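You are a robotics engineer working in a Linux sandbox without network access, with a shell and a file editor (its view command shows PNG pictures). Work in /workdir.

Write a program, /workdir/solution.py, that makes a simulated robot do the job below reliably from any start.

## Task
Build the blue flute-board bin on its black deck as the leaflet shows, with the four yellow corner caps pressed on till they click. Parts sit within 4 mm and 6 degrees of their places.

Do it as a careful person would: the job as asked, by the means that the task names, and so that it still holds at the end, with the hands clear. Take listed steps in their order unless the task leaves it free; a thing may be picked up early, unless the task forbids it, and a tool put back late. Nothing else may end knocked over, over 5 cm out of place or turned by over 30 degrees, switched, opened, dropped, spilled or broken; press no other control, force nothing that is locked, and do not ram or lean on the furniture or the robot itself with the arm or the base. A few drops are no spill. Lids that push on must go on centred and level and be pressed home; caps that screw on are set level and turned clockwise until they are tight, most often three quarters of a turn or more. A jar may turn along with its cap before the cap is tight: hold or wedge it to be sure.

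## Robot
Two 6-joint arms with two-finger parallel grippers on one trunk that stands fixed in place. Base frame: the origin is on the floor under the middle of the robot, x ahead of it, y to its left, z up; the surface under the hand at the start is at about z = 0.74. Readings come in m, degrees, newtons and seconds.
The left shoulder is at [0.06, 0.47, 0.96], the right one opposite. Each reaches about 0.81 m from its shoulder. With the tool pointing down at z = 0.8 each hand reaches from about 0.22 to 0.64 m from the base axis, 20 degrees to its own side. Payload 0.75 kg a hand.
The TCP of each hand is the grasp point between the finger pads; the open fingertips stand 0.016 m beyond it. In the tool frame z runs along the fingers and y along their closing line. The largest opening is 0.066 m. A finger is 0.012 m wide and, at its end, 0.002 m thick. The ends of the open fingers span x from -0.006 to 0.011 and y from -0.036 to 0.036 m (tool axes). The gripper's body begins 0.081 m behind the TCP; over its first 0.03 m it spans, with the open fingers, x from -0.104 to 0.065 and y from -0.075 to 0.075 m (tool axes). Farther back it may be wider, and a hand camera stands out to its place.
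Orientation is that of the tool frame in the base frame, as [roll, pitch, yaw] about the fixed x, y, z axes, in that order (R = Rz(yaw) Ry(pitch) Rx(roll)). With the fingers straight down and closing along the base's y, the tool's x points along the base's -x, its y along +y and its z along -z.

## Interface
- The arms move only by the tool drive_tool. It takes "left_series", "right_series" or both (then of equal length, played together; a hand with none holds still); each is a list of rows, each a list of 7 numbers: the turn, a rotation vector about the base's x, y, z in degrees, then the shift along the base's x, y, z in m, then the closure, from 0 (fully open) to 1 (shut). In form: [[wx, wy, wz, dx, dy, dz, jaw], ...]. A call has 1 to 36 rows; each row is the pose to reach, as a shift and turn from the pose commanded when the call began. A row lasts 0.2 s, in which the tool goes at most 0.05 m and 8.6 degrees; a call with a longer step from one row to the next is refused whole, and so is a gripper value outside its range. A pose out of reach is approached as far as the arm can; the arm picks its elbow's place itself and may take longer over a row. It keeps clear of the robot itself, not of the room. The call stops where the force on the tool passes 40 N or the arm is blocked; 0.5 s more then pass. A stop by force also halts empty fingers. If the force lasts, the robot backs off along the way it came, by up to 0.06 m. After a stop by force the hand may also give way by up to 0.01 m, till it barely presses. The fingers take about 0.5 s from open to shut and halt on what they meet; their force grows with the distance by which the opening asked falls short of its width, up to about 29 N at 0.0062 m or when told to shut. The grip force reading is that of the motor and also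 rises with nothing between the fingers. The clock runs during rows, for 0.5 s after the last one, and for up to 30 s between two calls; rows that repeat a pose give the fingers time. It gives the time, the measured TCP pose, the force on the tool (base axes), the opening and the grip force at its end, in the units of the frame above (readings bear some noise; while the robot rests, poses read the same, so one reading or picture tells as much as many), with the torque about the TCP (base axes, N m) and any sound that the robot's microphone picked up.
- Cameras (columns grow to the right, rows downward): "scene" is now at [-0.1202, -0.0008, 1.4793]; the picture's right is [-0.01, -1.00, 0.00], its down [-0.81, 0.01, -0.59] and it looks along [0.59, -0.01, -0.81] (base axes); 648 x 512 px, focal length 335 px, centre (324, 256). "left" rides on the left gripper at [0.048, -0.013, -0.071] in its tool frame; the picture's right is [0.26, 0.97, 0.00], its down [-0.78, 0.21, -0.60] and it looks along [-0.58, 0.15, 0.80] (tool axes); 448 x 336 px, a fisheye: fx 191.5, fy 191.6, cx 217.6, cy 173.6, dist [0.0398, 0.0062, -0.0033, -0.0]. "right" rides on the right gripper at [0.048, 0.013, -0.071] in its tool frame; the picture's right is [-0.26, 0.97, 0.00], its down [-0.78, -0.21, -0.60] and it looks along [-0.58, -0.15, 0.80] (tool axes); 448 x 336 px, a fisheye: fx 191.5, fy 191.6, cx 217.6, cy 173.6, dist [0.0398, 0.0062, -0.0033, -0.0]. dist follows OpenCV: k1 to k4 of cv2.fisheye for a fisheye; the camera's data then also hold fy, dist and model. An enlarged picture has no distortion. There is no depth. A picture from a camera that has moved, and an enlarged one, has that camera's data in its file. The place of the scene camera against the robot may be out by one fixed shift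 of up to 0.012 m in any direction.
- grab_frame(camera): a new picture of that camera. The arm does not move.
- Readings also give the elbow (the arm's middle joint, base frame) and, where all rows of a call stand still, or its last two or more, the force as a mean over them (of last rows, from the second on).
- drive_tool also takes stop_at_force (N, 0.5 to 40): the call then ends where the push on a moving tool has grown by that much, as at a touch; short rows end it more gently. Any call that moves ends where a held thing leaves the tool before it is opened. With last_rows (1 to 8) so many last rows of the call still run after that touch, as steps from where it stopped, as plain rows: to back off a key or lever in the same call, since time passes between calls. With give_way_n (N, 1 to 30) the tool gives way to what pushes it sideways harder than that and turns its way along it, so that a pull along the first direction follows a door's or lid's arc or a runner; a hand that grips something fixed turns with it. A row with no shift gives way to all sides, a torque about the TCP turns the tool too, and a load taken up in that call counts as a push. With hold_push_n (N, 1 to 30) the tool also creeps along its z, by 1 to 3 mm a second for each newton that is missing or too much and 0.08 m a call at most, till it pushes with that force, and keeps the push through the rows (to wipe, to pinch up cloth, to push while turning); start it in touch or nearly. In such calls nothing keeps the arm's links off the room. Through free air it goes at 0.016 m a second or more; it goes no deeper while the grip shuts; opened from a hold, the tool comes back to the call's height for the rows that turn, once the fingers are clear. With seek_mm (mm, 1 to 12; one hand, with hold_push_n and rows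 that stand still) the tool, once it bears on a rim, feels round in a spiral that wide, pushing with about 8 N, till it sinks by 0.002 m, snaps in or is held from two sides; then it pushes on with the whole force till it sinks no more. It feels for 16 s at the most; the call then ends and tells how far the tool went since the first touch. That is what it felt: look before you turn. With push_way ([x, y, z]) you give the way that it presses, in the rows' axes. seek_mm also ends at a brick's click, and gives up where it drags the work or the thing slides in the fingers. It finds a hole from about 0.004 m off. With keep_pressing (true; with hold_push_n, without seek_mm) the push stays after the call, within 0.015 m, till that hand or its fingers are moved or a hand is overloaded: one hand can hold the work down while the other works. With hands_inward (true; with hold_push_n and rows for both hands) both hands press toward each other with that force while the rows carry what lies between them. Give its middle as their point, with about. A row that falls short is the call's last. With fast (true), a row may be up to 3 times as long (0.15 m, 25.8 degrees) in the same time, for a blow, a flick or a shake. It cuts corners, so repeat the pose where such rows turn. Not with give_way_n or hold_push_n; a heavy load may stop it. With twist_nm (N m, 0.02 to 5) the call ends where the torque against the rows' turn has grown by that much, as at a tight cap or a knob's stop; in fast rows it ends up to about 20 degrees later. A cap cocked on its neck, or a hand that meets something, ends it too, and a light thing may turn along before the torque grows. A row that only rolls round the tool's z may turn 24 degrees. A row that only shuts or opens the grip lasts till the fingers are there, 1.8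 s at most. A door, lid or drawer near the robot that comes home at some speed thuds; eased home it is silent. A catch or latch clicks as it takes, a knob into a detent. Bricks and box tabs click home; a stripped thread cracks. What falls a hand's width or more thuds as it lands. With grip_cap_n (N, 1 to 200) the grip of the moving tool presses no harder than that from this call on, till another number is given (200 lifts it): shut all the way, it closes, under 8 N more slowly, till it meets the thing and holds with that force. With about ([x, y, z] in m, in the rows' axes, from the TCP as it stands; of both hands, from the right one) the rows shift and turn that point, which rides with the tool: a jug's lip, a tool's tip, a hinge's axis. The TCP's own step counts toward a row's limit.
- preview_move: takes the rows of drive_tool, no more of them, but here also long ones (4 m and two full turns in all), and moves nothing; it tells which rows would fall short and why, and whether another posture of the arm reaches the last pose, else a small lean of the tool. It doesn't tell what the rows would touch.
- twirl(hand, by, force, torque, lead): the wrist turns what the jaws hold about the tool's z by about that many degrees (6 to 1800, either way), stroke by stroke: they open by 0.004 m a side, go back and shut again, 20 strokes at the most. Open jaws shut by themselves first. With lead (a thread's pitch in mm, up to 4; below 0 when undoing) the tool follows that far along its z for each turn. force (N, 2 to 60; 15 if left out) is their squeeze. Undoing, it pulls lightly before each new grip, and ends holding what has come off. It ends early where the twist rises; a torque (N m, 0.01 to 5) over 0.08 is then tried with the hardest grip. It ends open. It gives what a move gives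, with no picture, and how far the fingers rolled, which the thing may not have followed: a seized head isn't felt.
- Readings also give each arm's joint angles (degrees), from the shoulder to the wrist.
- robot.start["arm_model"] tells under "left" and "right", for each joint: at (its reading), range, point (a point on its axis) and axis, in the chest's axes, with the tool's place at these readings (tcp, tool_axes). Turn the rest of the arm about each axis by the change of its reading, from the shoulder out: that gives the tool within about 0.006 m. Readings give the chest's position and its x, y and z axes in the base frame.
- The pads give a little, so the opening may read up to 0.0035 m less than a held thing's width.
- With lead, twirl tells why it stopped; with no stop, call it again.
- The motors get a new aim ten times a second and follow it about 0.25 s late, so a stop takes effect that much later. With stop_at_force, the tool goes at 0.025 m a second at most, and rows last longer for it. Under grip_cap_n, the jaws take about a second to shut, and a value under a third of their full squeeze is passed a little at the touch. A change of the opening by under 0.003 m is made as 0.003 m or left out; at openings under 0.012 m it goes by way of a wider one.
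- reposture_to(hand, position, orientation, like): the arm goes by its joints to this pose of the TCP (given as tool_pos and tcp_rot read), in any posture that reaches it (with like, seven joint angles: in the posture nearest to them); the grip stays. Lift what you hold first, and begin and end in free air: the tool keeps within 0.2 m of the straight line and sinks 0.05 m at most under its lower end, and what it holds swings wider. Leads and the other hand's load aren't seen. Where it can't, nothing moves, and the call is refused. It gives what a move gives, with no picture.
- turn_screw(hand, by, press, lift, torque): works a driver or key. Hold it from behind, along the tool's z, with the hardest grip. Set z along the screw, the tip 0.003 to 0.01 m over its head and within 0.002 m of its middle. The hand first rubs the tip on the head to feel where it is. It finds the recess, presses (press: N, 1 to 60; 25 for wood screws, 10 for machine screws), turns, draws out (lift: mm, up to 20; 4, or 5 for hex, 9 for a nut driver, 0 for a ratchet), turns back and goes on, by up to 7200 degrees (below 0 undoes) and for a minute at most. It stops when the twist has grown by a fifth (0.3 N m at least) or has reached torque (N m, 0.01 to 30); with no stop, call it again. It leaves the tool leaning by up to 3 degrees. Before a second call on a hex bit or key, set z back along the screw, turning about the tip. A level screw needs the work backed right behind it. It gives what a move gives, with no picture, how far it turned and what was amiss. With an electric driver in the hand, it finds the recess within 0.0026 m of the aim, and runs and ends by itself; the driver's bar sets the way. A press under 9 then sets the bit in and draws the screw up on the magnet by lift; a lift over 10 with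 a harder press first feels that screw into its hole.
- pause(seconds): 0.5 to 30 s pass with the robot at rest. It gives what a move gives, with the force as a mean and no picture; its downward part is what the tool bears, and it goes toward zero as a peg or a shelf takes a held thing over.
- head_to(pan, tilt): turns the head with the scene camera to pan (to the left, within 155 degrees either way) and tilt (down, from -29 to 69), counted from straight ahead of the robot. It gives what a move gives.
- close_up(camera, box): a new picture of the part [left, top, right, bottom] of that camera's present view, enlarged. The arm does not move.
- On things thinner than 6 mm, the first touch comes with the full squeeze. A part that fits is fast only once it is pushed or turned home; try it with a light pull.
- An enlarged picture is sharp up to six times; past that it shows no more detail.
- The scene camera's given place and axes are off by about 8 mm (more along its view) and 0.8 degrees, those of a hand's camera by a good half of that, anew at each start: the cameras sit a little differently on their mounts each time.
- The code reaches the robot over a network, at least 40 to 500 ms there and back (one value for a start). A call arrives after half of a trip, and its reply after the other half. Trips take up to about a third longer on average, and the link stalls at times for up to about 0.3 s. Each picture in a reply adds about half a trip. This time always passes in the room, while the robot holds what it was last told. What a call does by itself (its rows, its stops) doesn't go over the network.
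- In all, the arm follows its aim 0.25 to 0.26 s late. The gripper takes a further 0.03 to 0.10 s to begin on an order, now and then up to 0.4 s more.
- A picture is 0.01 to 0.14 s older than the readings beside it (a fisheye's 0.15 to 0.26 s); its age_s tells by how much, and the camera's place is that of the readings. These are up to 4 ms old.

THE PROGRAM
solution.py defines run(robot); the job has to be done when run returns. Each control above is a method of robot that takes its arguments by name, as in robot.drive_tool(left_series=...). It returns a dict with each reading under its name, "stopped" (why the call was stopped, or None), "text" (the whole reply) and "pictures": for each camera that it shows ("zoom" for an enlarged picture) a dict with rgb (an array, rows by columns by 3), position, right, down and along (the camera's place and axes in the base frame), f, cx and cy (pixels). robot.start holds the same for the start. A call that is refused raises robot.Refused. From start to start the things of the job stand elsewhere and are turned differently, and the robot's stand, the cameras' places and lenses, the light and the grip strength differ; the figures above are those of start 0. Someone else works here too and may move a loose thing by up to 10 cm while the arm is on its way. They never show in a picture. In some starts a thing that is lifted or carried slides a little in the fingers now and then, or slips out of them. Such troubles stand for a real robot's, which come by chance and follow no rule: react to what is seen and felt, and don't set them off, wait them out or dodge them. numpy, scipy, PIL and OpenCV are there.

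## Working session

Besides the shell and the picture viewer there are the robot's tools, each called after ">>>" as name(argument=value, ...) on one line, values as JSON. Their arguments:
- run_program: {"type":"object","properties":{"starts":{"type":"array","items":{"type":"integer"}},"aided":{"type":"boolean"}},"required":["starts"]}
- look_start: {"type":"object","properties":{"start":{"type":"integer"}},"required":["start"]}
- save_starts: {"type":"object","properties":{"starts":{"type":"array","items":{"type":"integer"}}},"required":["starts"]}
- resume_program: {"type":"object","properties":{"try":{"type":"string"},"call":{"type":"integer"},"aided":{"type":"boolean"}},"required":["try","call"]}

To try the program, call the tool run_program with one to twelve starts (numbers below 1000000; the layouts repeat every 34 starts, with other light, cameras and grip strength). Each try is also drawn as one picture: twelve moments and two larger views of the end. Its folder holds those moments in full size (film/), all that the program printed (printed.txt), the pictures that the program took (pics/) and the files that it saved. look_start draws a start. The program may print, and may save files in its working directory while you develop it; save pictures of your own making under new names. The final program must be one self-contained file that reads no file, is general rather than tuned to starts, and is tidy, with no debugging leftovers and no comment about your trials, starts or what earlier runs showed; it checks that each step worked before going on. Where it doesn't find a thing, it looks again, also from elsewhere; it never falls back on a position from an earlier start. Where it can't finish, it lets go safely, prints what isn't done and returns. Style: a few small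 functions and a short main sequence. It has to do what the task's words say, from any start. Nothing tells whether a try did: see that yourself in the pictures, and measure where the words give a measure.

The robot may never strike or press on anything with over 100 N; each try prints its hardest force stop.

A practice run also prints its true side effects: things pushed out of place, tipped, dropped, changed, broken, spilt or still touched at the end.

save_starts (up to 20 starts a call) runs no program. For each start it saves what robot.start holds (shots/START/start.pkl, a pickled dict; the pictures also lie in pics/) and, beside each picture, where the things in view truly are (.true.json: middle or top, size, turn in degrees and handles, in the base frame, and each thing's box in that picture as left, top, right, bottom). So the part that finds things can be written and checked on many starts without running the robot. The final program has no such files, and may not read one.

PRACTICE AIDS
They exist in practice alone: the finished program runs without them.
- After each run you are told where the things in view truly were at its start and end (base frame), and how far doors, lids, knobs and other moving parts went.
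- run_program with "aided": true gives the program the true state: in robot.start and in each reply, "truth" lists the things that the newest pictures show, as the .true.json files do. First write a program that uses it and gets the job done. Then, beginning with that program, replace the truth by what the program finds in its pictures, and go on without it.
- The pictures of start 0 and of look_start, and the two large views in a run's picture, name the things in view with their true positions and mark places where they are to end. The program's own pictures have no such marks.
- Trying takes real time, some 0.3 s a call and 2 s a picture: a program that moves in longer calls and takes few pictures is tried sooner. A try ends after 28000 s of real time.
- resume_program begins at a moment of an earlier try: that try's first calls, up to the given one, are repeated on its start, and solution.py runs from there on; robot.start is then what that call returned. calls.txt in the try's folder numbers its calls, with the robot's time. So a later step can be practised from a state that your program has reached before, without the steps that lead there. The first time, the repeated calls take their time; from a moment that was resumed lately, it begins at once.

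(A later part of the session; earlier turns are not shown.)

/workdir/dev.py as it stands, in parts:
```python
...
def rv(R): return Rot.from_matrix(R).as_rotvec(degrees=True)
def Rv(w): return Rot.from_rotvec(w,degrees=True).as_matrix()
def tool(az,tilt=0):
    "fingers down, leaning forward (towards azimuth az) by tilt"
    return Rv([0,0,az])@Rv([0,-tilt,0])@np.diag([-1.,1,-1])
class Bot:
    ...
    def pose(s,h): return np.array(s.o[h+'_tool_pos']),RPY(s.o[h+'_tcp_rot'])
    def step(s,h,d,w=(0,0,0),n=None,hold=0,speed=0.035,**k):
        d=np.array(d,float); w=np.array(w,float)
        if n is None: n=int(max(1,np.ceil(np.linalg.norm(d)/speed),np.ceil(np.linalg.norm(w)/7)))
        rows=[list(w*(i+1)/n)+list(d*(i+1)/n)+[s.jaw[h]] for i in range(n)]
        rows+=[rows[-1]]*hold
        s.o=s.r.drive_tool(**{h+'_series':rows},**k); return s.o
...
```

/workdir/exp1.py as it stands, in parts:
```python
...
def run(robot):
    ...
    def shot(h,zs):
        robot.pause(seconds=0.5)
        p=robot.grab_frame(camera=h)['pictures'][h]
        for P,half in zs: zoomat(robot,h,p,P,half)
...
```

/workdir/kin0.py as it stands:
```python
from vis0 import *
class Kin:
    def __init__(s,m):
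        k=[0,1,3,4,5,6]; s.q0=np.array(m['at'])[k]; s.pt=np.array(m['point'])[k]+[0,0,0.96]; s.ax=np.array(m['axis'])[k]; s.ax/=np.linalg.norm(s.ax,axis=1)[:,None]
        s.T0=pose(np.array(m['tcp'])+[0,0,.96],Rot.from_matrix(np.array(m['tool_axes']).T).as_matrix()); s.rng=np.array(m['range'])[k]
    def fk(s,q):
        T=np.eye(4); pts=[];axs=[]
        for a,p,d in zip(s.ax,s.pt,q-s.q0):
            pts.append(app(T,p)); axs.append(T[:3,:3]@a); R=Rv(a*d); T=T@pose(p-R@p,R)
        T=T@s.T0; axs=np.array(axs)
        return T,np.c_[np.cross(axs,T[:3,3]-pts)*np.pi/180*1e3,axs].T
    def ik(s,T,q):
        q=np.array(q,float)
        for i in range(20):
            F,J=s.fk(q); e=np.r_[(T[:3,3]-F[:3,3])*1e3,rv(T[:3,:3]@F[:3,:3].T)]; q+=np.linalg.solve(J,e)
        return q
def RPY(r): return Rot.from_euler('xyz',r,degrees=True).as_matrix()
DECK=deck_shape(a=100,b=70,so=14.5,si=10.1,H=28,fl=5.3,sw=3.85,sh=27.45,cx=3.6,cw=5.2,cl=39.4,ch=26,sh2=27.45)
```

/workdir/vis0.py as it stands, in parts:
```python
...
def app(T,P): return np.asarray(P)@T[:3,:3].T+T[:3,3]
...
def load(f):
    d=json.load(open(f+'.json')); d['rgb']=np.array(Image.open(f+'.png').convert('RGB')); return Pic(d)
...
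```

View /workdir/v/a.png

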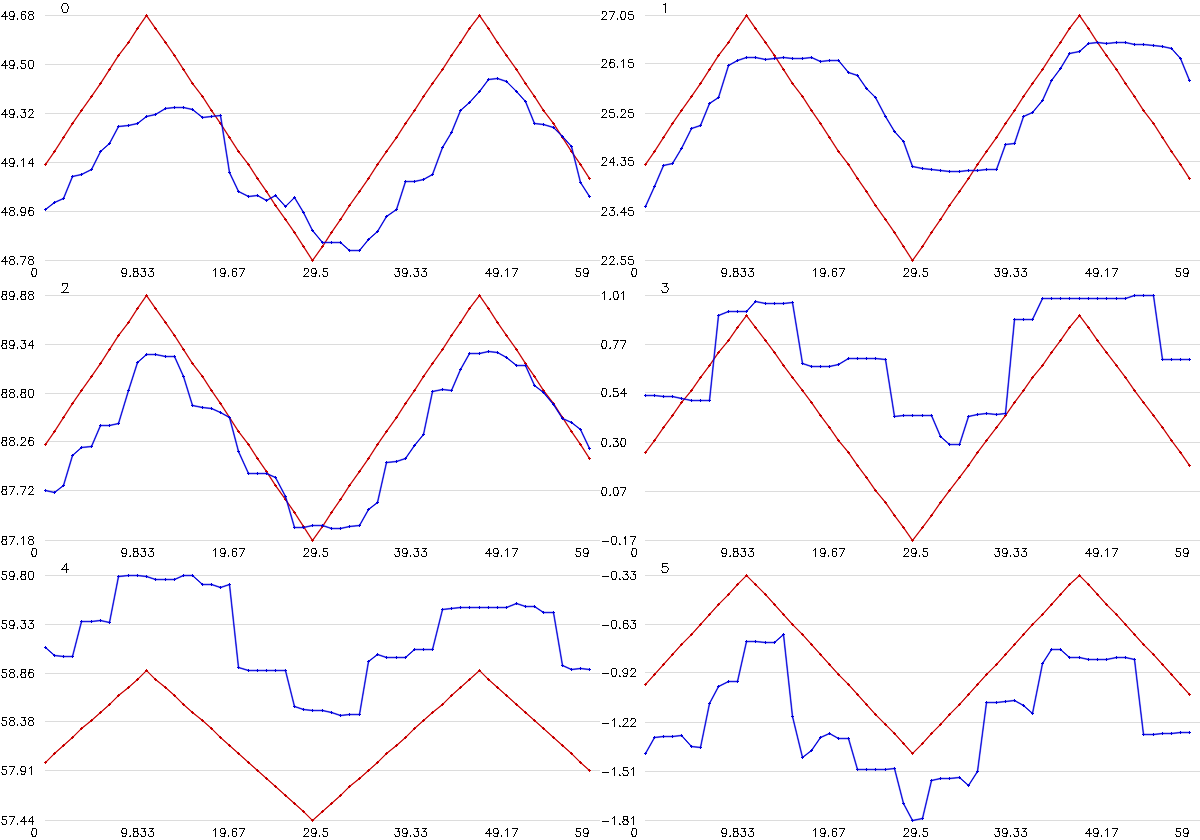

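```bash
cd /workdir; cat > solution.py <<'EOF'
import sys,os,time,pickle
sys.path.insert(0,'/workdir')
from dev import *
from kin0 import Kin,pose,inv,app
np.set_printoptions(linewidth=200,suppress=True,precision=2)
def run(robot):
    b=Bot(robot); L=[]; h='right'; K=Kin(robot.start['arm_model'][h]); rng=np.random.default_rng(1)
    cp,_=b.pose(h); cR=tool(0)
    P=np.array([0.38,-0.10,0.90]); R=tool(50,10)
    b.step(h,P-cp,rv(R@cR.T),hold=2)
    qc=K.ik(pose(P,R),np.array(b.o[h+'_joint angles'])[[0,1,3,4,5,6]]); q0=qc.copy()
    def js(qs,**k):
        nonlocal qc
        T0=K.fk(qc)[0]; rows=[]
        for q in qs:
            T=K.fk(q)[0]; rows.append([*rv(T[:3,:3]@T0[:3,:3].T),*(T[:3,3]-T0[:3,3]),0])
        b.o=robot.drive_tool(right_series=rows,**k); qc=np.array(qs[-1])
        T=pose(*b.pose(h)); C=K.fk(qc)[0]; f=[0,0,0.09]
        return np.r_[(app(T,f)-app(C,f))*1e3@Rv([0,0,50]),K.ik(T,qc)-qc]
    B=np.array([0.2,1.3,0.7,0.3,0.5,0.3])
    U=-(2*B+0.8)*[1,1,1,1,-1,1]; U[2]*=-1
    def test(name,f,n=10):
        E=np.array([js(f(q0+rng.normal(0,0.15,6))) for i in range(n)])[1:]
        print(name,'mean',E.mean(0),'\n      std',E.std(0))
    test('runup fast',lambda q:[q+U]*3+[q]*3)
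    test('runup 4',lambda q:[q+U]*3+[q+U*(1-k/4) for k in range(1,5)]+[q]*2)
    test('runup 12',lambda q:[q+U]*3+[q+U*(1-k/12) for k in range(1,13)]+[q]*2)
    test('dither1',lambda q:[q+2.5*B*(1-k/20)*(-1)**k for k in range(20)]+[q]*2)
    test('dither2',lambda q:[q+1.8*B*(1-k/28)*(-1)**(k//2) for k in range(28)]+[q]*2)
EOF
```

```text
(no output)
```

>>> run_program(starts=[2], aided=true)

```text
start 2: the program crashed; ended at 84 s after 32 calls; force stops 0; side effects: none; picture: runs/011_start2/film.png
truly, at the start (base frame, m): bin deck middle [0.449, 0.019, 0.754], turned 85.0 degrees; grooved corner post middle [0.48, -0.224, 0.806], turned -119.0 degrees; grooved corner post middle [0.454, -0.272, 0.806], turned -29.0 degrees; grooved corner post middle [0.427, -0.32, 0.806], turned -119.0 degrees; grooved corner post middle [0.4, -0.368, 0.806], turned -29.0 degrees; long bin wall middle [0.485, 0.31, 0.791], turned -58.0 degrees; edge channel middle [0.621, -0.188, 0.748], turned -91.0 degrees; long bin wall middle [0.527, 0.337, 0.791], turned -58.0 degrees; edge channel middle [0.241, -0.347, 0.748], turned 97.0 degrees; short bin wall middle [0.358, 0.23, 0.793], turned -58.0 degrees; short bin wall middle [0.401, 0.256, 0.793], turned -58.0 degrees; short bin wall middle [0.443, 0.283, 0.793], turned -58.0 degrees; corner cap middle [0.548, -0.147, 0.748], turned -173.0 degrees; corner cap middle [0.225, -0.071, 0.748], turned -163.0 degrees; corner cap middle [0.289, -0.131, 0.748], turned 161.0 degrees; corner cap middle [0.37, -0.141, 0.748], turned -24.0 degrees
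truly, at the end (base frame, m): bin deck middle [0.449, 0.019, 0.754], turned 85.0 degrees; grooved corner post middle [0.48, -0.224, 0.806], turned -119.0 degrees; grooved corner post middle [0.454, -0.272, 0.806], turned -29.0 degrees; grooved corner post middle [0.427, -0.32, 0.806], turned -119.0 degrees; grooved corner post middle [0.4, -0.368, 0.806], turned -29.0 degrees; long bin wall middle [0.485, 0.31, 0.791], turned -58.0 degrees; edge channel middle [0.621, -0.188, 0.748], turned -91.0 degrees; long bin wall middle [0.527, 0.337, 0.791], turned -58.0 degrees; edge channel middle [0.241, -0.347, 0.748], turned 97.0 degrees; short bin wall middle [0.358, 0.23, 0.793], turned -58.0 degrees; short bin wall middle [0.401, 0.256, 0.793], turned -58.0 degrees; short bin wall middle [0.443, 0.283, 0.793], turned -58.0 degrees; corner cap middle [0.548, -0.147, 0.748], turned -173.0 degrees; corner cap middle [0.225, -0.071, 0.748], turned -163.0 degrees; corner cap middle [0.289, -0.131, 0.748], turned 161.0 degrees; corner cap middle [0.37, -0.141, 0.748], turned -24.0 degrees
runup fast mean [-5.66 -1.24  1.6  -0.29 -0.4   0.17  0.28  1.1  -0.63] 
      std [0.62 0.8  0.89 0.09 0.19 0.16 0.08 0.09 0.26]
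runup 4 mean [-5.95 -1.32  1.67 -0.28 -0.45  0.24  0.23  1.09 -0.49] 
      std [0.43 0.57 0.43 0.12 0.1  0.17 0.15 0.2  0.19]
runup 12 mean [-6.03 -1.2   1.68 -0.31 -0.42  0.18  0.31  1.18 -0.72] 
      std [0.48 0.44 0.39 0.04 0.08 0.12 0.11 0.14 0.09]
Traceback (most recent call last):
  File "solution.py", line 28, in run
    test('dither1',lambda q:[q+2.5*B*(1-k/20)*(-1)**k for k in range(20)]+[q]*2)
    ~~~~^^^^^^^^^^^^^^^^^^^^^^^^^^^^^^^^^^^^^^^^^^^^^^^^^^^^^^^^^^^^^^^^^^^^^^^^
  File "solution.py", line 23, in test
    E=np.array([js(f(q0+rng.normal(0,0.15,6))) for i in range(n)])[1:]
                ~~^^^^^^^^^^^^^^^^^^^^^^^^^^^^
  File "solution.py", line 17, in js
    b.o=robot.drive_tool(right_series=rows,**k); qc=np.array(qs[-1])
        ~~~~~~~~~~~~~~~~^^^^^^^^^^^^^^^^^^^^^^^
Refused: row 2 steps farther than a row can; nothing moved
```

```bash
cd /workdir; python3 - <<'EOF'
s=open('solution.py').read()
s=s[:s.index("    def test(")]+'''    def test(name,f,n=9,**k):
        E=np.array([js(f(q0+rng.normal(0,0.15,6)),**k) for i in range(n)])[1:]
        print(name,'mean',E.mean(0),'\\n      std',E.std(0))
    B=np.array([0.3,1.3,-0.7,0.4,0.5,0.4])
    test('dither1',lambda q:[q+2.5*B*(1-k/20)*(-1)**k for k in range(20)]+[q]*2,fast=True)
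    test('dither2',lambda q:[q+1.8*B*(1-k/28)*(-1)**(k//2) for k in range(28)]+[q]*2,fast=True)
    test('dither3',lambda q:[q+1.2*B*(1-k/20)*(-1)**k for k in range(20)]+[q]*2,fast=True)
    test('runup big',lambda q:[q+U*k for k in (1,2,2,2,1.5,1,.5)]+[q]*3)
    test('same',lambda q:[q0+U]*3+[q0+U*(1-k/4) for k in range(1,5)]+[q0]*2)
'''
open('solution.py','w').write(s)
EOF
```

```text
(no output)
```

>>> run_program(starts=[2], aided=true)

```text
start 2: the program ran to its end; ended at 196 s after 46 calls; force stops 0; side effects: none; picture: runs/012_start2/film.png
truly, at the start (base frame, m): bin deck middle [0.449, 0.019, 0.754], turned 85.0 degrees; grooved corner post middle [0.48, -0.224, 0.806], turned -119.0 degrees; grooved corner post middle [0.454, -0.272, 0.806], turned -29.0 degrees; grooved corner post middle [0.427, -0.32, 0.806], turned -119.0 degrees; grooved corner post middle [0.4, -0.368, 0.806], turned -29.0 degrees; long bin wall middle [0.485, 0.31, 0.791], turned -58.0 degrees; edge channel middle [0.621, -0.188, 0.748], turned -91.0 degrees; long bin wall middle [0.527, 0.337, 0.791], turned -58.0 degrees; edge channel middle [0.241, -0.347, 0.748], turned 97.0 degrees; short bin wall middle [0.358, 0.23, 0.793], turned -58.0 degrees; short bin wall middle [0.401, 0.256, 0.793], turned -58.0 degrees; short bin wall middle [0.443, 0.283, 0.793], turned -58.0 degrees; corner cap middle [0.548, -0.147, 0.748], turned -173.0 degrees; corner cap middle [0.225, -0.071, 0.748], turned -163.0 degrees; corner cap middle [0.289, -0.131, 0.748], turned 161.0 degrees; corner cap middle [0.37, -0.141, 0.748], turned -24.0 degrees
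truly, at the end (base frame, m): bin deck middle [0.449, 0.019, 0.754], turned 85.0 degrees; grooved corner post middle [0.48, -0.224, 0.806], turned -119.0 degrees; grooved corner post middle [0.454, -0.272, 0.806], turned -29.0 degrees; grooved corner post middle [0.427, -0.32, 0.806], turned -119.0 degrees; grooved corner post middle [0.4, -0.368, 0.806], turned -29.0 degrees; long bin wall middle [0.485, 0.31, 0.791], turned -58.0 degrees; edge channel middle [0.621, -0.188, 0.748], turned -91.0 degrees; long bin wall middle [0.527, 0.337, 0.791], turned -58.0 degrees; edge channel middle [0.241, -0.347, 0.748], turned 97.0 degrees; short bin wall middle [0.358, 0.23, 0.793], turned -58.0 degrees; short bin wall middle [0.401, 0.256, 0.793], turned -58.0 degrees; short bin wall middle [0.443, 0.283, 0.793], turned -58.0 degrees; corner cap middle [0.548, -0.147, 0.748], turned -173.0 degrees; corner cap middle [0.225, -0.071, 0.748], turned -163.0 degrees; corner cap middle [0.289, -0.131, 0.748], turned 161.0 degrees; corner cap middle [0.37, -0.141, 0.748], turned -24.0 degrees
dither1 mean [-4.49  0.25 -4.91 -0.12  0.64 -0.27  0.28  0.94 -0.35] 
      std [0.74 0.76 1.23 0.08 0.14 0.16 0.05 0.14 0.19]
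dither2 mean [-4.64 -0.   -5.16 -0.14  0.67 -0.26  0.27  0.94 -0.36] 
      std [1.08 0.53 1.2  0.07 0.12 0.11 0.12 0.15 0.15]
dither3 mean [-4.75  0.34 -5.32 -0.15  0.67 -0.23  0.36  0.93 -0.47] 
      std [0.74 0.31 0.76 0.05 0.1  0.08 0.05 0.13 0.09]
runup big mean [-5.29 -1.15  1.57 -0.23 -0.3   0.01  0.16  1.2  -0.54] 
      std [1.03 0.52 0.38 0.09 0.12 0.19 0.13 0.19 0.12]
same mean [-5.74 -0.8   1.93 -0.21 -0.47  0.23  0.21  1.07 -0.39] 
      std [0.44 0.54 0.42 0.06 0.09 0.14 0.1  0.12 0.2 ]
```

```bash
cd /workdir; mkdir -p src; cat > src/a_geometry.py <<'EOF'
"""Builds the flute-board bin. Lengths are in millimetres and angles in degrees throughout."""
import itertools

import cv2
import numpy as np
from scipy.spatial import ConvexHull
from scipy.spatial.transform import Rotation

inv, norm = np.linalg.inv, np.linalg.norm
TABLE = 740.0


class Trouble(Exception):
    """A step has not worked."""


# ---------------------------------------------------------------- poses

def pose(place=(0, 0, 0), turn=(0, 0, 0)):
    """A 4x4 pose from a place and a rotation vector."""
    T = np.eye(4)
    T[:3, :3] = cv2.Rodrigues(np.radians(np.array(turn, float)))[0]
    T[:3, 3] = place
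    return T


def shift(x=0.0, y=0.0, z=0.0):
    return pose((x, y, z))


def spin(x=0.0, y=0.0, z=0.0):
    return pose(turn=(x, y, z))


def apply(T, points):
    return np.asarray(points, float) @ T[:3, :3].T + T[:3, 3]


def unit(vectors):
    return vectors / (norm(vectors, axis=-1, keepdims=True) + 1e-12)


def turn_between(A, B):
    """The rotation vector, in the base's axes, that takes pose A to pose B."""
    return Rotation.from_matrix(B[:3, :3] @ A[:3, :3].T).as_rotvec(degrees=True)


def heading(vector):
    return np.degrees(np.arctan2(vector[1], vector[0]))


def placed(T, place):
    """The pose T, moved to another place."""
    T = T.copy()
    T[:3, 3] = place
    return T


# ---------------------------------------------------------------- shapes

def box(x, y, z):
    return np.array(list(itertools.product(x, y, z)), float)


def lathe(profile, sides=20):
    angles = np.arange(sides) * 2 * np.pi / sides
    return np.array([[r * np.cos(a), r * np.sin(a), z] for r, z in profile for a in angles])


class Shape:
    """A union of convex pieces. Those in `pieces` have their edges sampled; `bulk` only hides things."""

    def __init__(self, pieces, bulk=(), step=1.5):
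        hulls = [ConvexHull(p) for p in [*pieces, *bulk]]
        self.planes = [np.unique(h.equations.round(6), axis=0) for h in hulls]
        self.corners = np.vstack([h.points for h in hulls])
        self.middle = (self.corners.min(0) + self.corners.max(0)) / 2
        self.radius = norm(self.corners - self.middle, axis=1).max()
        rows = np.array([[*row, k] for k in range(len(pieces)) for row in self.edge_samples(hulls[k], step)])
        rows = rows.reshape(-1, 14)
        for k, planes in enumerate(self.planes):
            for a, b in ((6, 9), (9, 6)):
                beside = rows[:, :3] + 0.2 * rows[:, a:a + 3] - 0.1 * rows[:, b:b + 3]
                rows = rows[((beside @ planes[:, :3].T + planes[:, 3]).max(1) > 0) | (rows[:, 13] == k)]
        self.points, self.tangents, self.face1, self.face2 = (rows[:, k:k + 3] for k in (0, 3, 6, 9))
        self.spacing = rows[:, 12]

    @staticmethod
    def edge_samples(hull, step):
        normals = hull.equations[:, :3]
        for i, j in np.ndindex(hull.neighbors.shape):
            other = hull.neighbors[i, j]
            if other > i and normals[i] @ normals[other] < 0.9999:
                a, b = hull.points[np.delete(hull.simplices[i], j)]
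                count = max(1, round(norm(b - a) / step))
                for t in (np.arange(count) + 0.5) / count:
                    yield [*(a + (b - a) * t), *unit(b - a), *normals[i], *normals[other], norm(b - a) / count]

    def hides(self, eye, points):
        """Which of the points the shape hides from the eye."""
        rays = points - eye
        length = norm(rays, axis=1)
        along = np.clip(rays @ (self.middle - eye) / length ** 2, 0, 1)
        near = np.flatnonzero(norm(eye + rays * along[:, None] - self.middle, axis=1) < self.radius)
        hidden = np.zeros(len(points), bool)
        for planes in self.planes if len(near) else ():
            slope = planes[:, :3] @ rays[near].T + 1e-9
            cut = -(planes[:, :3] @ eye + planes[:, 3] + 0.05)[:, None] / slope
            enter, leave = np.where(slope < 0, cut, 0).max(0), np.where(slope > 0, cut, 1).min(0)
            hidden[near] |= enter < np.minimum(leave, 1 - 0.3 / length[near])
        return hidden

    def gap(self, points):
        """About how far the nearest of the points is from the shape; below zero if it is inside."""
        return min((points @ planes[:, :3].T + planes[:, 3]).max(1).min() for planes in self.planes)


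def deck_shape():
    pieces = [box((-114.5, 114.5), (-84.5, 84.5), (0, 5.3))]
    for s in (1, -1):
        pieces += [box((-89.9, 89.9), (66.15 * s, 73.85 * s), (0, 27.5)),
                   box((96.15 * s, 103.85 * s), (-59.9, 59.9), (0, 27.5))]
    for sx, sy, s in itertools.product((1, -1), repeat=3):
        rim = ((-14.5, 14.5), (10.1 * s, 14.5 * s))
        pieces += [box(*sides, (0, 28)) + [100 * sx, 70 * sy, 0] for sides in (rim, rim[::-1])]
    clips = [box((3.6 * sx, 5.2 * sx), (39.4 * sy, 66.2 * sy), (0, 26)) for sx in (1, -1) for sy in (1, -1)]
    return Shape(pieces + clips)


def post_shape():
    """The grooves face +x and +y."""
    shaft = (22, 112)
    return Shape([box((-10, 4.7), (-10, 4.7), shaft), box((-10, 10), (-10, -2.35), shaft),
                  box((-10, -2.35), (-10, 10), shaft), box((2.35, 10), (2.35, 10), shaft),
                  box((-9.75, 9.75), (-9.75, 9.75), (0, 22)), lathe([(3.9, 112), (3.9, 118), (2.8, 121)])], step=1)


def finger_shape(side):
    tip = np.vstack([box((-2.4, 7.4), (0.1, 1.8), (16.2,)), box((-19.1, 16.6), (4.75, 22.3), (-30,))])
    root = np.vstack([box((-19.5, 18), (4.5, 23), (-29,)), box((-27, 29), (4, 28), (-40, -54))])
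    slide = box((-27, 22), (4, 28), (-54, -70))
    return Shape([tip * [1, side, 1]], [root * [1, side, 1], slide * [1, side, 1]], step=1)


DECK = deck_shape()
POST = post_shape()
LONG_WALL = Shape([box((-94.5, 94.5), (-2, 2), (0, 87))])
SHORT_WALL = Shape([box((-64.5, 64.5), (-2, 2), (0, 89.5))])
CHANNEL = Shape([box((-89, 89), (-6, 6), (0, 16))])
CAP = Shape([lathe([(15, 0), (15, 13), (12, 16)], 32)], step=1)
FINGERS = [finger_shape(1), finger_shape(-1)]
GRIPPER = Shape([], [box((-40, 28), (-78, 78), (-97, -68)), box((-45, 30), (-30, 30), (-215, -97)),
                     box((-128, -45), (-25, 25), (-136, -90))])
HAND_CAMERA = Shape([], [box((-12, 12), (-12, 12), (-22, 0))])
LINK = Shape([], [box((-38, 38), (-38, 38), (-25, 325))])


class Body:
    """Something with a pose, which may ride on another body."""

    def __init__(self, name, shape=None, colour=None, local=None, parent=None):
        self.name, self.shape, self.colour, self.parent = name, shape, colour, parent
        self.local = np.eye(4) if local is None else local

    @property
    def T(self):
        return self.parent.T @ self.local if self.parent else self.local

    def ride_on(self, parent):
        self.local = inv(parent.T) @ self.T if parent else self.T
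        self.parent = parent

    def rides_on(self, other):
        return self is other or (self.parent is not None and self.parent.rides_on(other))

EOF
cat > src/b_vision.py <<'EOF'

# ---------------------------------------------------------------- fitting shapes to pictures

def ramp(value, zero, one):
    return np.clip((value - zero) / (one - zero), 0, 1)


class Camera(Body):
    def __init__(self, name, first, parent=None):
        axes = np.array([first['right'], first['down'], first['along']]).T
        super().__init__(name, local=pose(first['position'] * 1000, Rotation.from_matrix(axes).as_rotvec(degrees=True)))
        self.ride_on(parent)
        self.cast = 0.0
        self.first = Picture(self, first)


class Picture:
    def __init__(self, camera, data):
        self.camera, self.rgb, self.dist = camera, data['rgb'], data.get('dist')
        self.focal = np.array([data['f'], data.get('fy', data['f'])])
        self.centre = np.array([data['cx'], data['cy']]) - 0.5
        self.size = np.array(self.rgb.shape[1::-1])
        self.tones = cv2.GaussianBlur(10 * np.sqrt(self.rgb.astype(np.float32) + 4), (0, 0), 0.7)
        self.masks = {}

    def project(self, points):
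        q = apply(inv(self.camera.T), points)
        if self.dist is None:
            return q[..., :2] / np.maximum(q[..., 2:], 1) * self.focal + self.centre
        angle = np.arctan2(norm(q[..., :2], axis=-1, keepdims=True), q[..., 2:])
        return unit(q[..., :2]) * angle * np.polyval([*self.dist[::-1], 1], angle ** 2) * self.focal + self.centre

    def shows(self, pixels):
        inside = ((pixels > 4) & (pixels < self.size - 5)).all(-1)
        return inside if self.dist is None else inside & (norm(pixels - self.centre, axis=-1) < 0.47 * self.size[0])

    def mask(self, colour):
        """How much each pixel looks like that colour, from 0 to 1."""
        if not self.masks:
            smooth = cv2.GaussianBlur(self.rgb.astype(np.float32), (0, 0), 1) + 6
            warmth, value = np.log(smooth[..., 0] / smooth[..., 2]) - self.camera.cast, smooth[..., 1]
            neutral = ramp(warmth, 0.4, 0.25) * ramp(warmth, -0.5, -0.3)
            self.masks = {'black': neutral * ramp(value, 130, 100), 'grey': neutral * ramp(value, 45, 65),
                          'blue': ramp(warmth, -0.2, -0.5), 'yellow': ramp(warmth, 0.95, 1.3),
                          'finger': ramp(smooth.max(2), 76, 51)}
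        return self.masks[colour]


def sample(image, pixels, how=cv2.INTER_LINEAR):
    pixels = pixels.astype(np.float32)
    return cv2.remap(image, pixels[..., 0], pixels[..., 1], how, borderMode=cv2.BORDER_REPLICATE)


def hidden_by(bodies, eye, points):
    hidden = np.zeros(len(points), bool)
    for body in bodies:
        back = inv(body.T)
        hidden[~hidden] = body.shape.hides(apply(back, eye), apply(back, points[~hidden]))
    return hidden


class Edges:
    """The edge samples of some bodies that a picture should show, and where the picture has them."""

    def __init__(self, picture, bodies, solids, outline):
        self.picture, self.bodies = picture, bodies
        eye = picture.camera.T[:3, 3]
        rows = [self.candidates(body, eye, outline) for body in bodies]
        self.owner = np.concatenate([np.full(len(r), k) for k, r in enumerate(rows)])
        self.rows = np.vstack(rows)
        points, _, outward = self.world()
        keep = ~hidden_by(solids, eye, points)
        for colour in {body.colour for body in bodies} if outline else ():
            mine = keep & np.array([body.colour == colour for body in bodies])[self.owner]
            behind = eye + 4 * (points[mine] + 2 * outward[mine] - eye)
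            keep[mine] = ~hidden_by([s for s in solids if s.colour == colour], eye, behind)
        self.rows, self.owner = self.rows[keep], self.owner[keep]

    def candidates(self, body, eye, outline):
        shape, T = body.shape, body.T
        sight = apply(inv(T), eye) - shape.points
        front1, front2 = (sight * shape.face1).sum(1) > 0, (sight * shape.face2).sum(1) > 0
        crease = front1 & ((shape.face1 * shape.face2).sum(1) < 0.9) & (not outline)
        pixels = self.picture.project(apply(T, shape.points))
        spacing = norm(self.picture.project(apply(T, shape.points + shape.tangents)) - pixels, axis=1) * shape.spacing
        sparse = np.arange(len(pixels)) * 0.618034 % 1 < spacing / 4
        outward = unit(np.cross(sight, shape.tangents))
        outward *= np.sign((outward * (shape.face1 + shape.face2)).sum(1))[:, None]
        keep = ((front1 ^ front2) | crease) & sparse & self.picture.shows(pixels)
        return np.hstack([shape.points, shape.tangents, outward])[keep]

    def world(self):
        T = np.array([body.T for body in self.bodies])[self.owner]
        points, tangents, outward = np.einsum('nij,nkj->kni', T[:, :3, :3], self.rows.reshape(-1, 3, 3))
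        return points + T[:, :3, 3], tangents, outward

    def frame(self):
        """Pixels of the samples, the edges' directions and outward normals there, and pixels per millimetre."""
        points, tangents, outward = self.world()
        pixels = self.picture.project(points)
        along = unit(self.picture.project(points + 0.1 * tangents) - pixels)
        normals = along[:, ::-1] * [1, -1]
        scale = ((self.picture.project(points + 0.1 * outward) - pixels) * normals).sum(1) * 10
        return pixels, along, normals * np.sign(scale)[:, None], abs(scale)

    def find_outlines(self, reach):
        """Looks up to `reach` millimetres to either side for the end of each body's colour."""
        pixels, _, self.normals, scale = self.frame()
        stride = np.clip(reach * scale / 24, 0.5, 4)
        spots = pixels[:, None] + (self.normals * stride[:, None])[:, None] * np.arange(-28, 29)[:, None]
        profile = np.zeros(spots.shape[:2])
        for k in np.unique(self.owner):
            profile[self.owner == k] = sample(self.picture.mask(self.bodies[k].colour), spots[self.owner == k])
        total = np.cumsum(profile, 1)
        drop, offsets = (2 * total[:, 4:-4] - total[:, :-8] - total[:, 8:]) / 4, np.arange(-24, 25) + 0.5
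        best = (drop * np.exp(-0.5 * (offsets / 24) ** 2)).argmax(1)
        self.found = pixels + self.normals * (offsets[best] * stride)[:, None]
        self.weights = ramp(drop[np.arange(len(best)), best], 0.2, 0.6)
        self.spread = np.maximum(reach * scale / 4, 1.5)

    def find_edges(self, reach):
        """Looks up to `reach` pixels to either side for the nearest clear edge."""
        pixels, along, self.normals, _ = self.frame()
        offsets = np.arange(-reach - 1, reach + 1.01, 0.5)
        spots = pixels[:, None] + self.normals[:, None] * offsets[:, None]
        profile = sum(sample(self.picture.tones, spots + k * along[:, None], cv2.INTER_CUBIC) for k in range(-2, 3)) / 5
        slope = norm(profile[:, 2:] - profile[:, :-2], axis=2)
        before, peak, after, offsets = slope[:, :-2], slope[:, 1:-1], slope[:, 2:], offsets[2:-2]
        score = (peak >= before) * (peak > after) * np.minimum(peak, 12) * np.exp(-0.5 * (offsets / (0.6 * reach)) ** 2)
        best = np.arange(len(pixels)), score.argmax(1)
        fraction = 0.25 * (before - after)[best] / np.minimum((before - 2 * peak + after)[best], -1e-6)
        self.found = pixels + self.normals * (offsets[best[1]] + np.clip(fraction, -0.5, 0.5))[:, None]
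        self.weights = ramp(peak[best], 1.5, 6) * (score[best] > 0)
        self.spread = np.full(len(pixels), reach / 5)

    def equations(self, free):
        """Misses in pixels, and how they change with the six pose numbers of each free body."""
        points = self.world()[0]
        pixels = self.picture.project(points)
        self.misses = ((pixels - self.found) * self.normals).sum(1)
        slope = np.stack([((self.picture.project(points + d) - pixels) * self.normals).sum(1) * 100
                          for d in 0.01 * np.eye(3)], 1)
        columns = []
        for body in free:
            T = body.T
            sign = np.array([b.rides_on(body) for b in self.bodies], float) - self.picture.camera.rides_on(body)
            push = slope * sign[self.owner, None]
            columns += [push @ T[:3, :3], np.radians(np.cross(points - T[:3, 3], push)) @ T[:3, :3]]
        return np.hstack(columns), self.misses, self.weights / (self.spread ** 2 + self.misses ** 2) / 8


def fit(pictures, bodies, free, solids, reach):
    """Moves the free bodies till the edges of `bodies` lie on those in the pictures.

    `free` gives each one's doubt as six numbers (three shifts, three turns, in its own axes) and `reach`
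    how far off the outlines may be. Returns for each body the share of its edges that are matched.
    """
    first = [body.local for body in free]
    prior = np.diag(1 / np.concatenate([np.array(doubt, float) + 1e-3 for doubt in free.values()]) ** 2)
    x = np.zeros(len(prior))
    coarse = [(True, r) for r in reach * 0.62 ** np.arange(-0.5, 8).clip(0) if r > 1.5]
    for stage, (outline, span) in enumerate(coarse + [(False, r) for r in (5, 4, 3, 2, 2)]):
        if stage <= len(coarse) or span == 3:
            views = [e for e in (Edges(p, bodies, solids, outline) for p in pictures) if len(e.rows)]
        for edges in views:
            edges.find_outlines(span) if outline else edges.find_edges(span)
        for _ in range(3 if views else 0):
            J, misses, weights = (np.concatenate(part) for part in zip(*(e.equations(free) for e in views)))
            x -= np.linalg.solve(J.T @ (J * weights[:, None]) + prior, J.T @ (weights * misses) + prior @ x)
            for body, local, change in zip(free, first, x.reshape(-1, 6)):
                body.local = local @ pose(change[:3], change[3:])
    shares = {}
    for k, body in enumerate(bodies):
        hits = [((e.weights > 0.2) & (abs(e.misses) < 0.8))[e.owner == k] for e in views]
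        shares[body] = sum(h.sum() for h in hits) / (sum(len(h) for h in hits) + 10)
    return shares

EOF
cat > src/c_arms.py <<'EOF'

# ---------------------------------------------------------------- arms

UPPER_ARM, FOREARM, HAND = 305.8, 300.0, 199.7
STICTION = np.array([0.15, 1.15, 0.45, 0.15, 0.2, 0.15])  # by how much each joint trails its command
OPENING = 66.0


def grip_pose(towards=0.0, lean=0.0):
    """Fingers down with the camera behind them as seen along the heading `towards`, leaning ahead by `lean`."""
    return spin(z=towards) @ spin(y=180 - lean)


class Arm:
    def __init__(self, rig, side):
        self.rig, self.side = rig, side
        self.shoulder = 1000 * (np.array(rig.reply['chest position']) + rig.reply['arm_model'][side]['point'][1])
        self.error, self.slack, self.closure = np.eye(4), np.zeros(6), 0.0
        self.hand = Body(side + ' hand', GRIPPER, 'black')
        self.fingers = [Body('finger', shape, 'finger', parent=self.hand) for shape in FINGERS]
        self.links = [Body('link', LINK, 'black'), Body('link', LINK, 'black')]
        self.update(rig.reply)
        self.camera = Camera(side, rig.reply['pictures'][side], self.hand)
        self.solids = [self.hand, *self.fingers, *self.links, Body('camera', HAND_CAMERA, 'black', parent=self.camera)]

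    def update(self, reply):
        turn = Rotation.from_euler('xyz', reply[self.side + '_tcp_rot'], degrees=True).as_rotvec(degrees=True)
        self.reading = pose(1000 * np.array(reply[self.side + '_tool_pos']), turn)
        self.joints = self.inverse(self.reading)
        self.opening = 1000 * reply[self.side + '_opening']
        self.force = np.array(reply[self.side + '_ft_force'])
        self.hand.local = self.corrected(self.reading, self.error)
        for finger, side in zip(self.fingers, (1, -1)):
            finger.local = shift(y=side * self.opening / 2)
        self.links[0].local, self.links[1].local = self.forward(self.joints)[:2]

    def forward(self, q):
        """Poses of the upper arm, the forearm and the tool."""
        upper = shift(*self.shoulder) @ spin(z=q[0]) @ spin(y=q[1])
        fore = upper @ shift(z=UPPER_ARM) @ spin(y=q[2])
        return upper, fore, fore @ shift(z=FOREARM) @ spin(z=q[3]) @ spin(y=q[4]) @ spin(z=q[5]) @ shift(z=HAND)

    def inverse(self, T):
        wrist = apply(T, (0, 0, -HAND)) - self.shoulder
        bend = np.arccos(np.clip((wrist @ wrist - UPPER_ARM ** 2 - FOREARM ** 2) / (2 * UPPER_ARM * FOREARM), -1, 1))
        rise = np.arctan2(norm(wrist[:2]), wrist[2])
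        rise -= np.arctan2(FOREARM * np.sin(bend), UPPER_ARM + FOREARM * np.cos(bend))
        R = (spin(z=heading(wrist)) @ spin(y=np.degrees(rise + bend)))[:3, :3].T @ T[:3, :3]
        return np.array([heading(wrist), np.degrees(rise), np.degrees(bend), heading(R[:, 2]),
                         np.degrees(np.arccos(np.clip(R[2, 2], -1, 1))), heading((-R[2, 0], R[2, 1]))])

    def corrected(self, T, error):
        """Applies an error of the readings, which is kept in axes that turn with the arm."""
        axes = pose(T[:3, 3], (0, 0, heading(T[:3, 3] - self.shoulder)))
        return axes @ error @ inv(axes) @ T

    def learn(self):
        """Takes the hand's fitted pose as the truth behind the present reading."""
        axes = pose(self.reading[:3, 3], (0, 0, heading(self.reading[:3, 3] - self.shoulder)))
        self.error = inv(axes) @ self.hand.local @ inv(self.reading) @ axes

    def joints_for(self, T):
        guess = self.corrected(T, inv(self.error))
        for _ in range(2):
            guess = guess @ inv(self.corrected(guess, self.error)) @ T
        return self.inverse(guess)

    def line(self, T, speed):
        """Joint angles, row by row, that take the tool straight to T."""
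        start, end = self.joints, self.joints_for(T)
        a, b = self.forward(start)[2][:3, 3], self.forward(end)[2][:3, 3]
        steps = [self.forward(start + (end - start) * t)[2] for t in np.linspace(0, 1, 9)]
        turn = 8 * max(norm(turn_between(A, B)) for A, B in zip(steps, steps[1:]))
        count = int(max(norm(b - a) / speed, turn / 6.5)) + 1
        return [self.inverse(placed(self.forward(start + (end - start) * t)[2], a + (b - a) * t))
                for t in np.linspace(0, 1, count + 1)[1:]]

    def follow(self, path, hold=1, **options):
        """Plays joint angles, leading each joint by what its friction takes."""
        start, slack, last, rows = self.joints, self.slack.copy(), self.joints, []
        origin = self.forward(start + slack)[2]
        for q in path:
            moving = abs(q - last) > 0.04
            slack, last = np.where(moving, np.sign(q - last) * np.maximum(STICTION, slack * np.sign(q - last)), slack), np.where(moving, q, last)
            T = self.forward(q + slack)[2]
            rows.append([*turn_between(origin, T), *(T[:3, 3] - origin[:3, 3]) / 1000, self.closure])
        reply = self.rig.drive(**{self.side + '_series': rows + rows[-1:] * hold}, fast=not options, **options)
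        self.slack = np.clip(path[-1] + slack - self.joints, -1.5 * STICTION, 1.5 * STICTION)
        if reply['stopped']:
            self.slack = np.sign(self.joints - start) * STICTION
        return reply

    def move(self, T, speed=40, **options):
        path = self.line(T, speed)
        while path:
            reply = self.follow(path[:22], hold=len(path) <= 22, **options)
            path = [] if reply['stopped'] else path[22:]
        return reply

    def settle(self, T, within=1.5, point=(0, 0, 0), tries=5):
        """Moves to T and corrects till the tool's `point` is that near its place."""
        for _ in range(tries):
            self.move(T)
            if norm(apply(self.hand.T, point) - apply(T, point)) < within and norm(turn_between(self.hand.T, T)) < 1:
                break

    def open_to(self, width, **options):
        self.closure = float(np.clip(1 - width / OPENING, 0, 1))
        return self.rig.drive(**{self.side + '_series': [[0, 0, 0, 0, 0, 0, self.closure]] * 2}, **options)


class Rig:
    """The robot with its cameras, and the things it knows of."""

    def __init__(self, robot):
        self.robot, self.reply, self.things = robot, robot.start, []
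        self.scene = Camera('scene', robot.start['pictures']['scene'])
        self.arms = self.left, self.right = Arm(self, 'left'), Arm(self, 'right')

    def take(self, reply):
        self.reply = reply
        for arm in self.arms:
            arm.update(reply)
        return reply

    def drive(self, **arguments):
        return self.take(self.robot.drive_tool(**arguments))

    def solids(self):
        return self.things + self.left.solids + self.right.solids

    def picture(self, camera, points=None, margin=12):
        """A new picture: the whole view, or an enlargement round the points."""
        if points is None:
            return Picture(camera, self.robot.grab_frame(camera=camera.name)['pictures'][camera.name])
        size = camera.first.size
        pixels = np.clip(camera.first.project(points), 0, size)
        shape = size / size[0] if camera is self.scene else np.ones(2)
        half = shape * np.clip(((np.ptp(pixels, axis=0) / 2 + margin) / shape).max(), size[0] / 12, size[1] / 2 - 1)
        middle = np.clip((pixels.min(0) + pixels.max(0)) / 2, half, size - half)
        corners = [int(v) for v in (*(middle - half), *(middle + half))]
        return Picture(camera, self.robot.close_up(camera=camera.name, box=corners)['pictures']['zoom'])

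    def fit(self, pictures, bodies, free, reach):
        shares = fit(pictures, bodies, free, self.solids(), reach)
        for arm in self.arms:
            arm.learn()
        return shares

EOF
cat > dbg.py <<'EOF'
"""development helpers: logging, overlays, truth"""
import os,sys,time,pickle,numpy as np,cv2
np.set_printoptions(linewidth=200,suppress=True,precision=2)
LOG=open('log.txt','a',buffering=1); N=[0]; CALLS=[0]; T0=time.time()
def log(*a): print('[%d %ds]'%(CALLS[0],time.time()-T0),*a,file=LOG)
def overlay(S,pic,bodies,solids,scale=1.5):
    im=cv2.resize(pic.rgb,None,fx=scale,fy=scale,interpolation=cv2.INTER_CUBIC); im=(255*(im/255.)**0.75).astype(np.uint8)
    e=S.Edges(pic,bodies,solids,False)
    if len(e.rows):
        e.find_edges(2); u=e.frame()[0]; ok=(e.weights>.2)&(abs(((u-e.found)*e.normals).sum(1))<.8)
        for p,o in zip(u,ok): cv2.circle(im,tuple(((p+.5)*scale*16-8).astype(int)),13,(0,255,0) if o else (255,0,0),-1,cv2.LINE_AA,4)
    return im
def save(ims,tag):
    H=max(i.shape[0] for i in ims); im=np.hstack([np.pad(i,((0,H-i.shape[0]),(0,0),(0,0))) for i in ims])
    os.makedirs('ov',exist_ok=True); name='ov/%04d_%d_%s.jpg'%(CALLS[0],N[0],tag); N[0]+=1; cv2.imwrite(name,im[...,::-1],[1,85]); return name
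def hook(S,robot,overlays=True):
    f0=S.fit
    def fit(pictures,bodies,free,solids,reach,*a,**k):
        before={b:b.local for b in free}; t=time.time(); r=f0(pictures,bodies,free,solids,reach,*a,**k); t=time.time()-t
        n=save([overlay(S,p,bodies,solids) for p in pictures],bodies[0].name.replace(' ','')) if overlays else ''
        d=lambda b:(lambda D:np.r_[D[:3,3],S.turn_between(np.eye(4),D)])(S.inv(before[b])@b.local).round(1)
        log('fit %.1fs'%t,n[3:-4],' '.join('%s=%.2f'%(b.name,v) for b,v in r.items()),'|',' '.join('%s%s'%(b.name,d(b).tolist()) for b in free))
        return r
    S.fit=fit
    class R:
        start=robot.start; Refused=robot.Refused; truth=None
        def __getattr__(s,k):
            def call(**a):
                CALLS[0]+=1; o=getattr(robot,k)(**a)
                if o.get('truth') and k=='grab_frame': R.truth=o['truth']
                if k=='drive_tool':
                    known=('t:','left_','right_','left joints','right joints','chest','head')
                    extra=[l for l in o['text'].split('\n') if not l.startswith(known)]
                    if extra or o['stopped']: log('  says',extra,'| stopped:',o['stopped'])
                return o
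            return call
    return R()
EOF
cat > build.sh <<'EOF'
cat src/*.py > sol.py
EOF
sh build.sh; cat > t1.py <<'EOF'
import pickle, sol as S, numpy as np, time
np.set_printoptions(linewidth=200,suppress=True,precision=2)
class R: start=pickle.load(open('shots/2/start.pkl','rb'))
rig=S.Rig(R)
for a in rig.arms:
    print(a.joints,R.start[a.side+'_joint angles'],abs(a.forward(a.joints)[2]-a.reading).max())
    t=time.time(); l=a.camera.local; print(rig.fit([a.camera.first],a.fingers,{a.camera:[4,4,4,.3,.3,.3]},12).values(),a.camera.local[:3,3]-l[:3,3],time.time()-t)
print(len(S.DECK.points),len(S.POST.points))
EOF
time python3 t1.py
```

```text
[-53.09  33.78  58.66  -0.04  88.34 -52.98] [53.1, 22.5, 0.0, 69.9, 0.1, 88.3, 52.9] 2.2737367544323206e-13
dict_values([np.float64(0.6268656716417911), np.float64(0.65625)]) [  4.42   0.37 -11.93] 0.04680824279785156
[19.79 28.9  69.67  0.08 82.25 19.68] [19.8, 17.7, 0.0, 80.8, 0.1, 82.3, 19.7] 5.684341886080802e-14
dict_values([np.float64(0.654320987654321), np.float64(0.8148148148148148)]) [-2.23 -1.66  4.87] 0.04712271690368652
3260 1564
real	0m1.147s
user	0m0.972s
sys	0m0.151s
```

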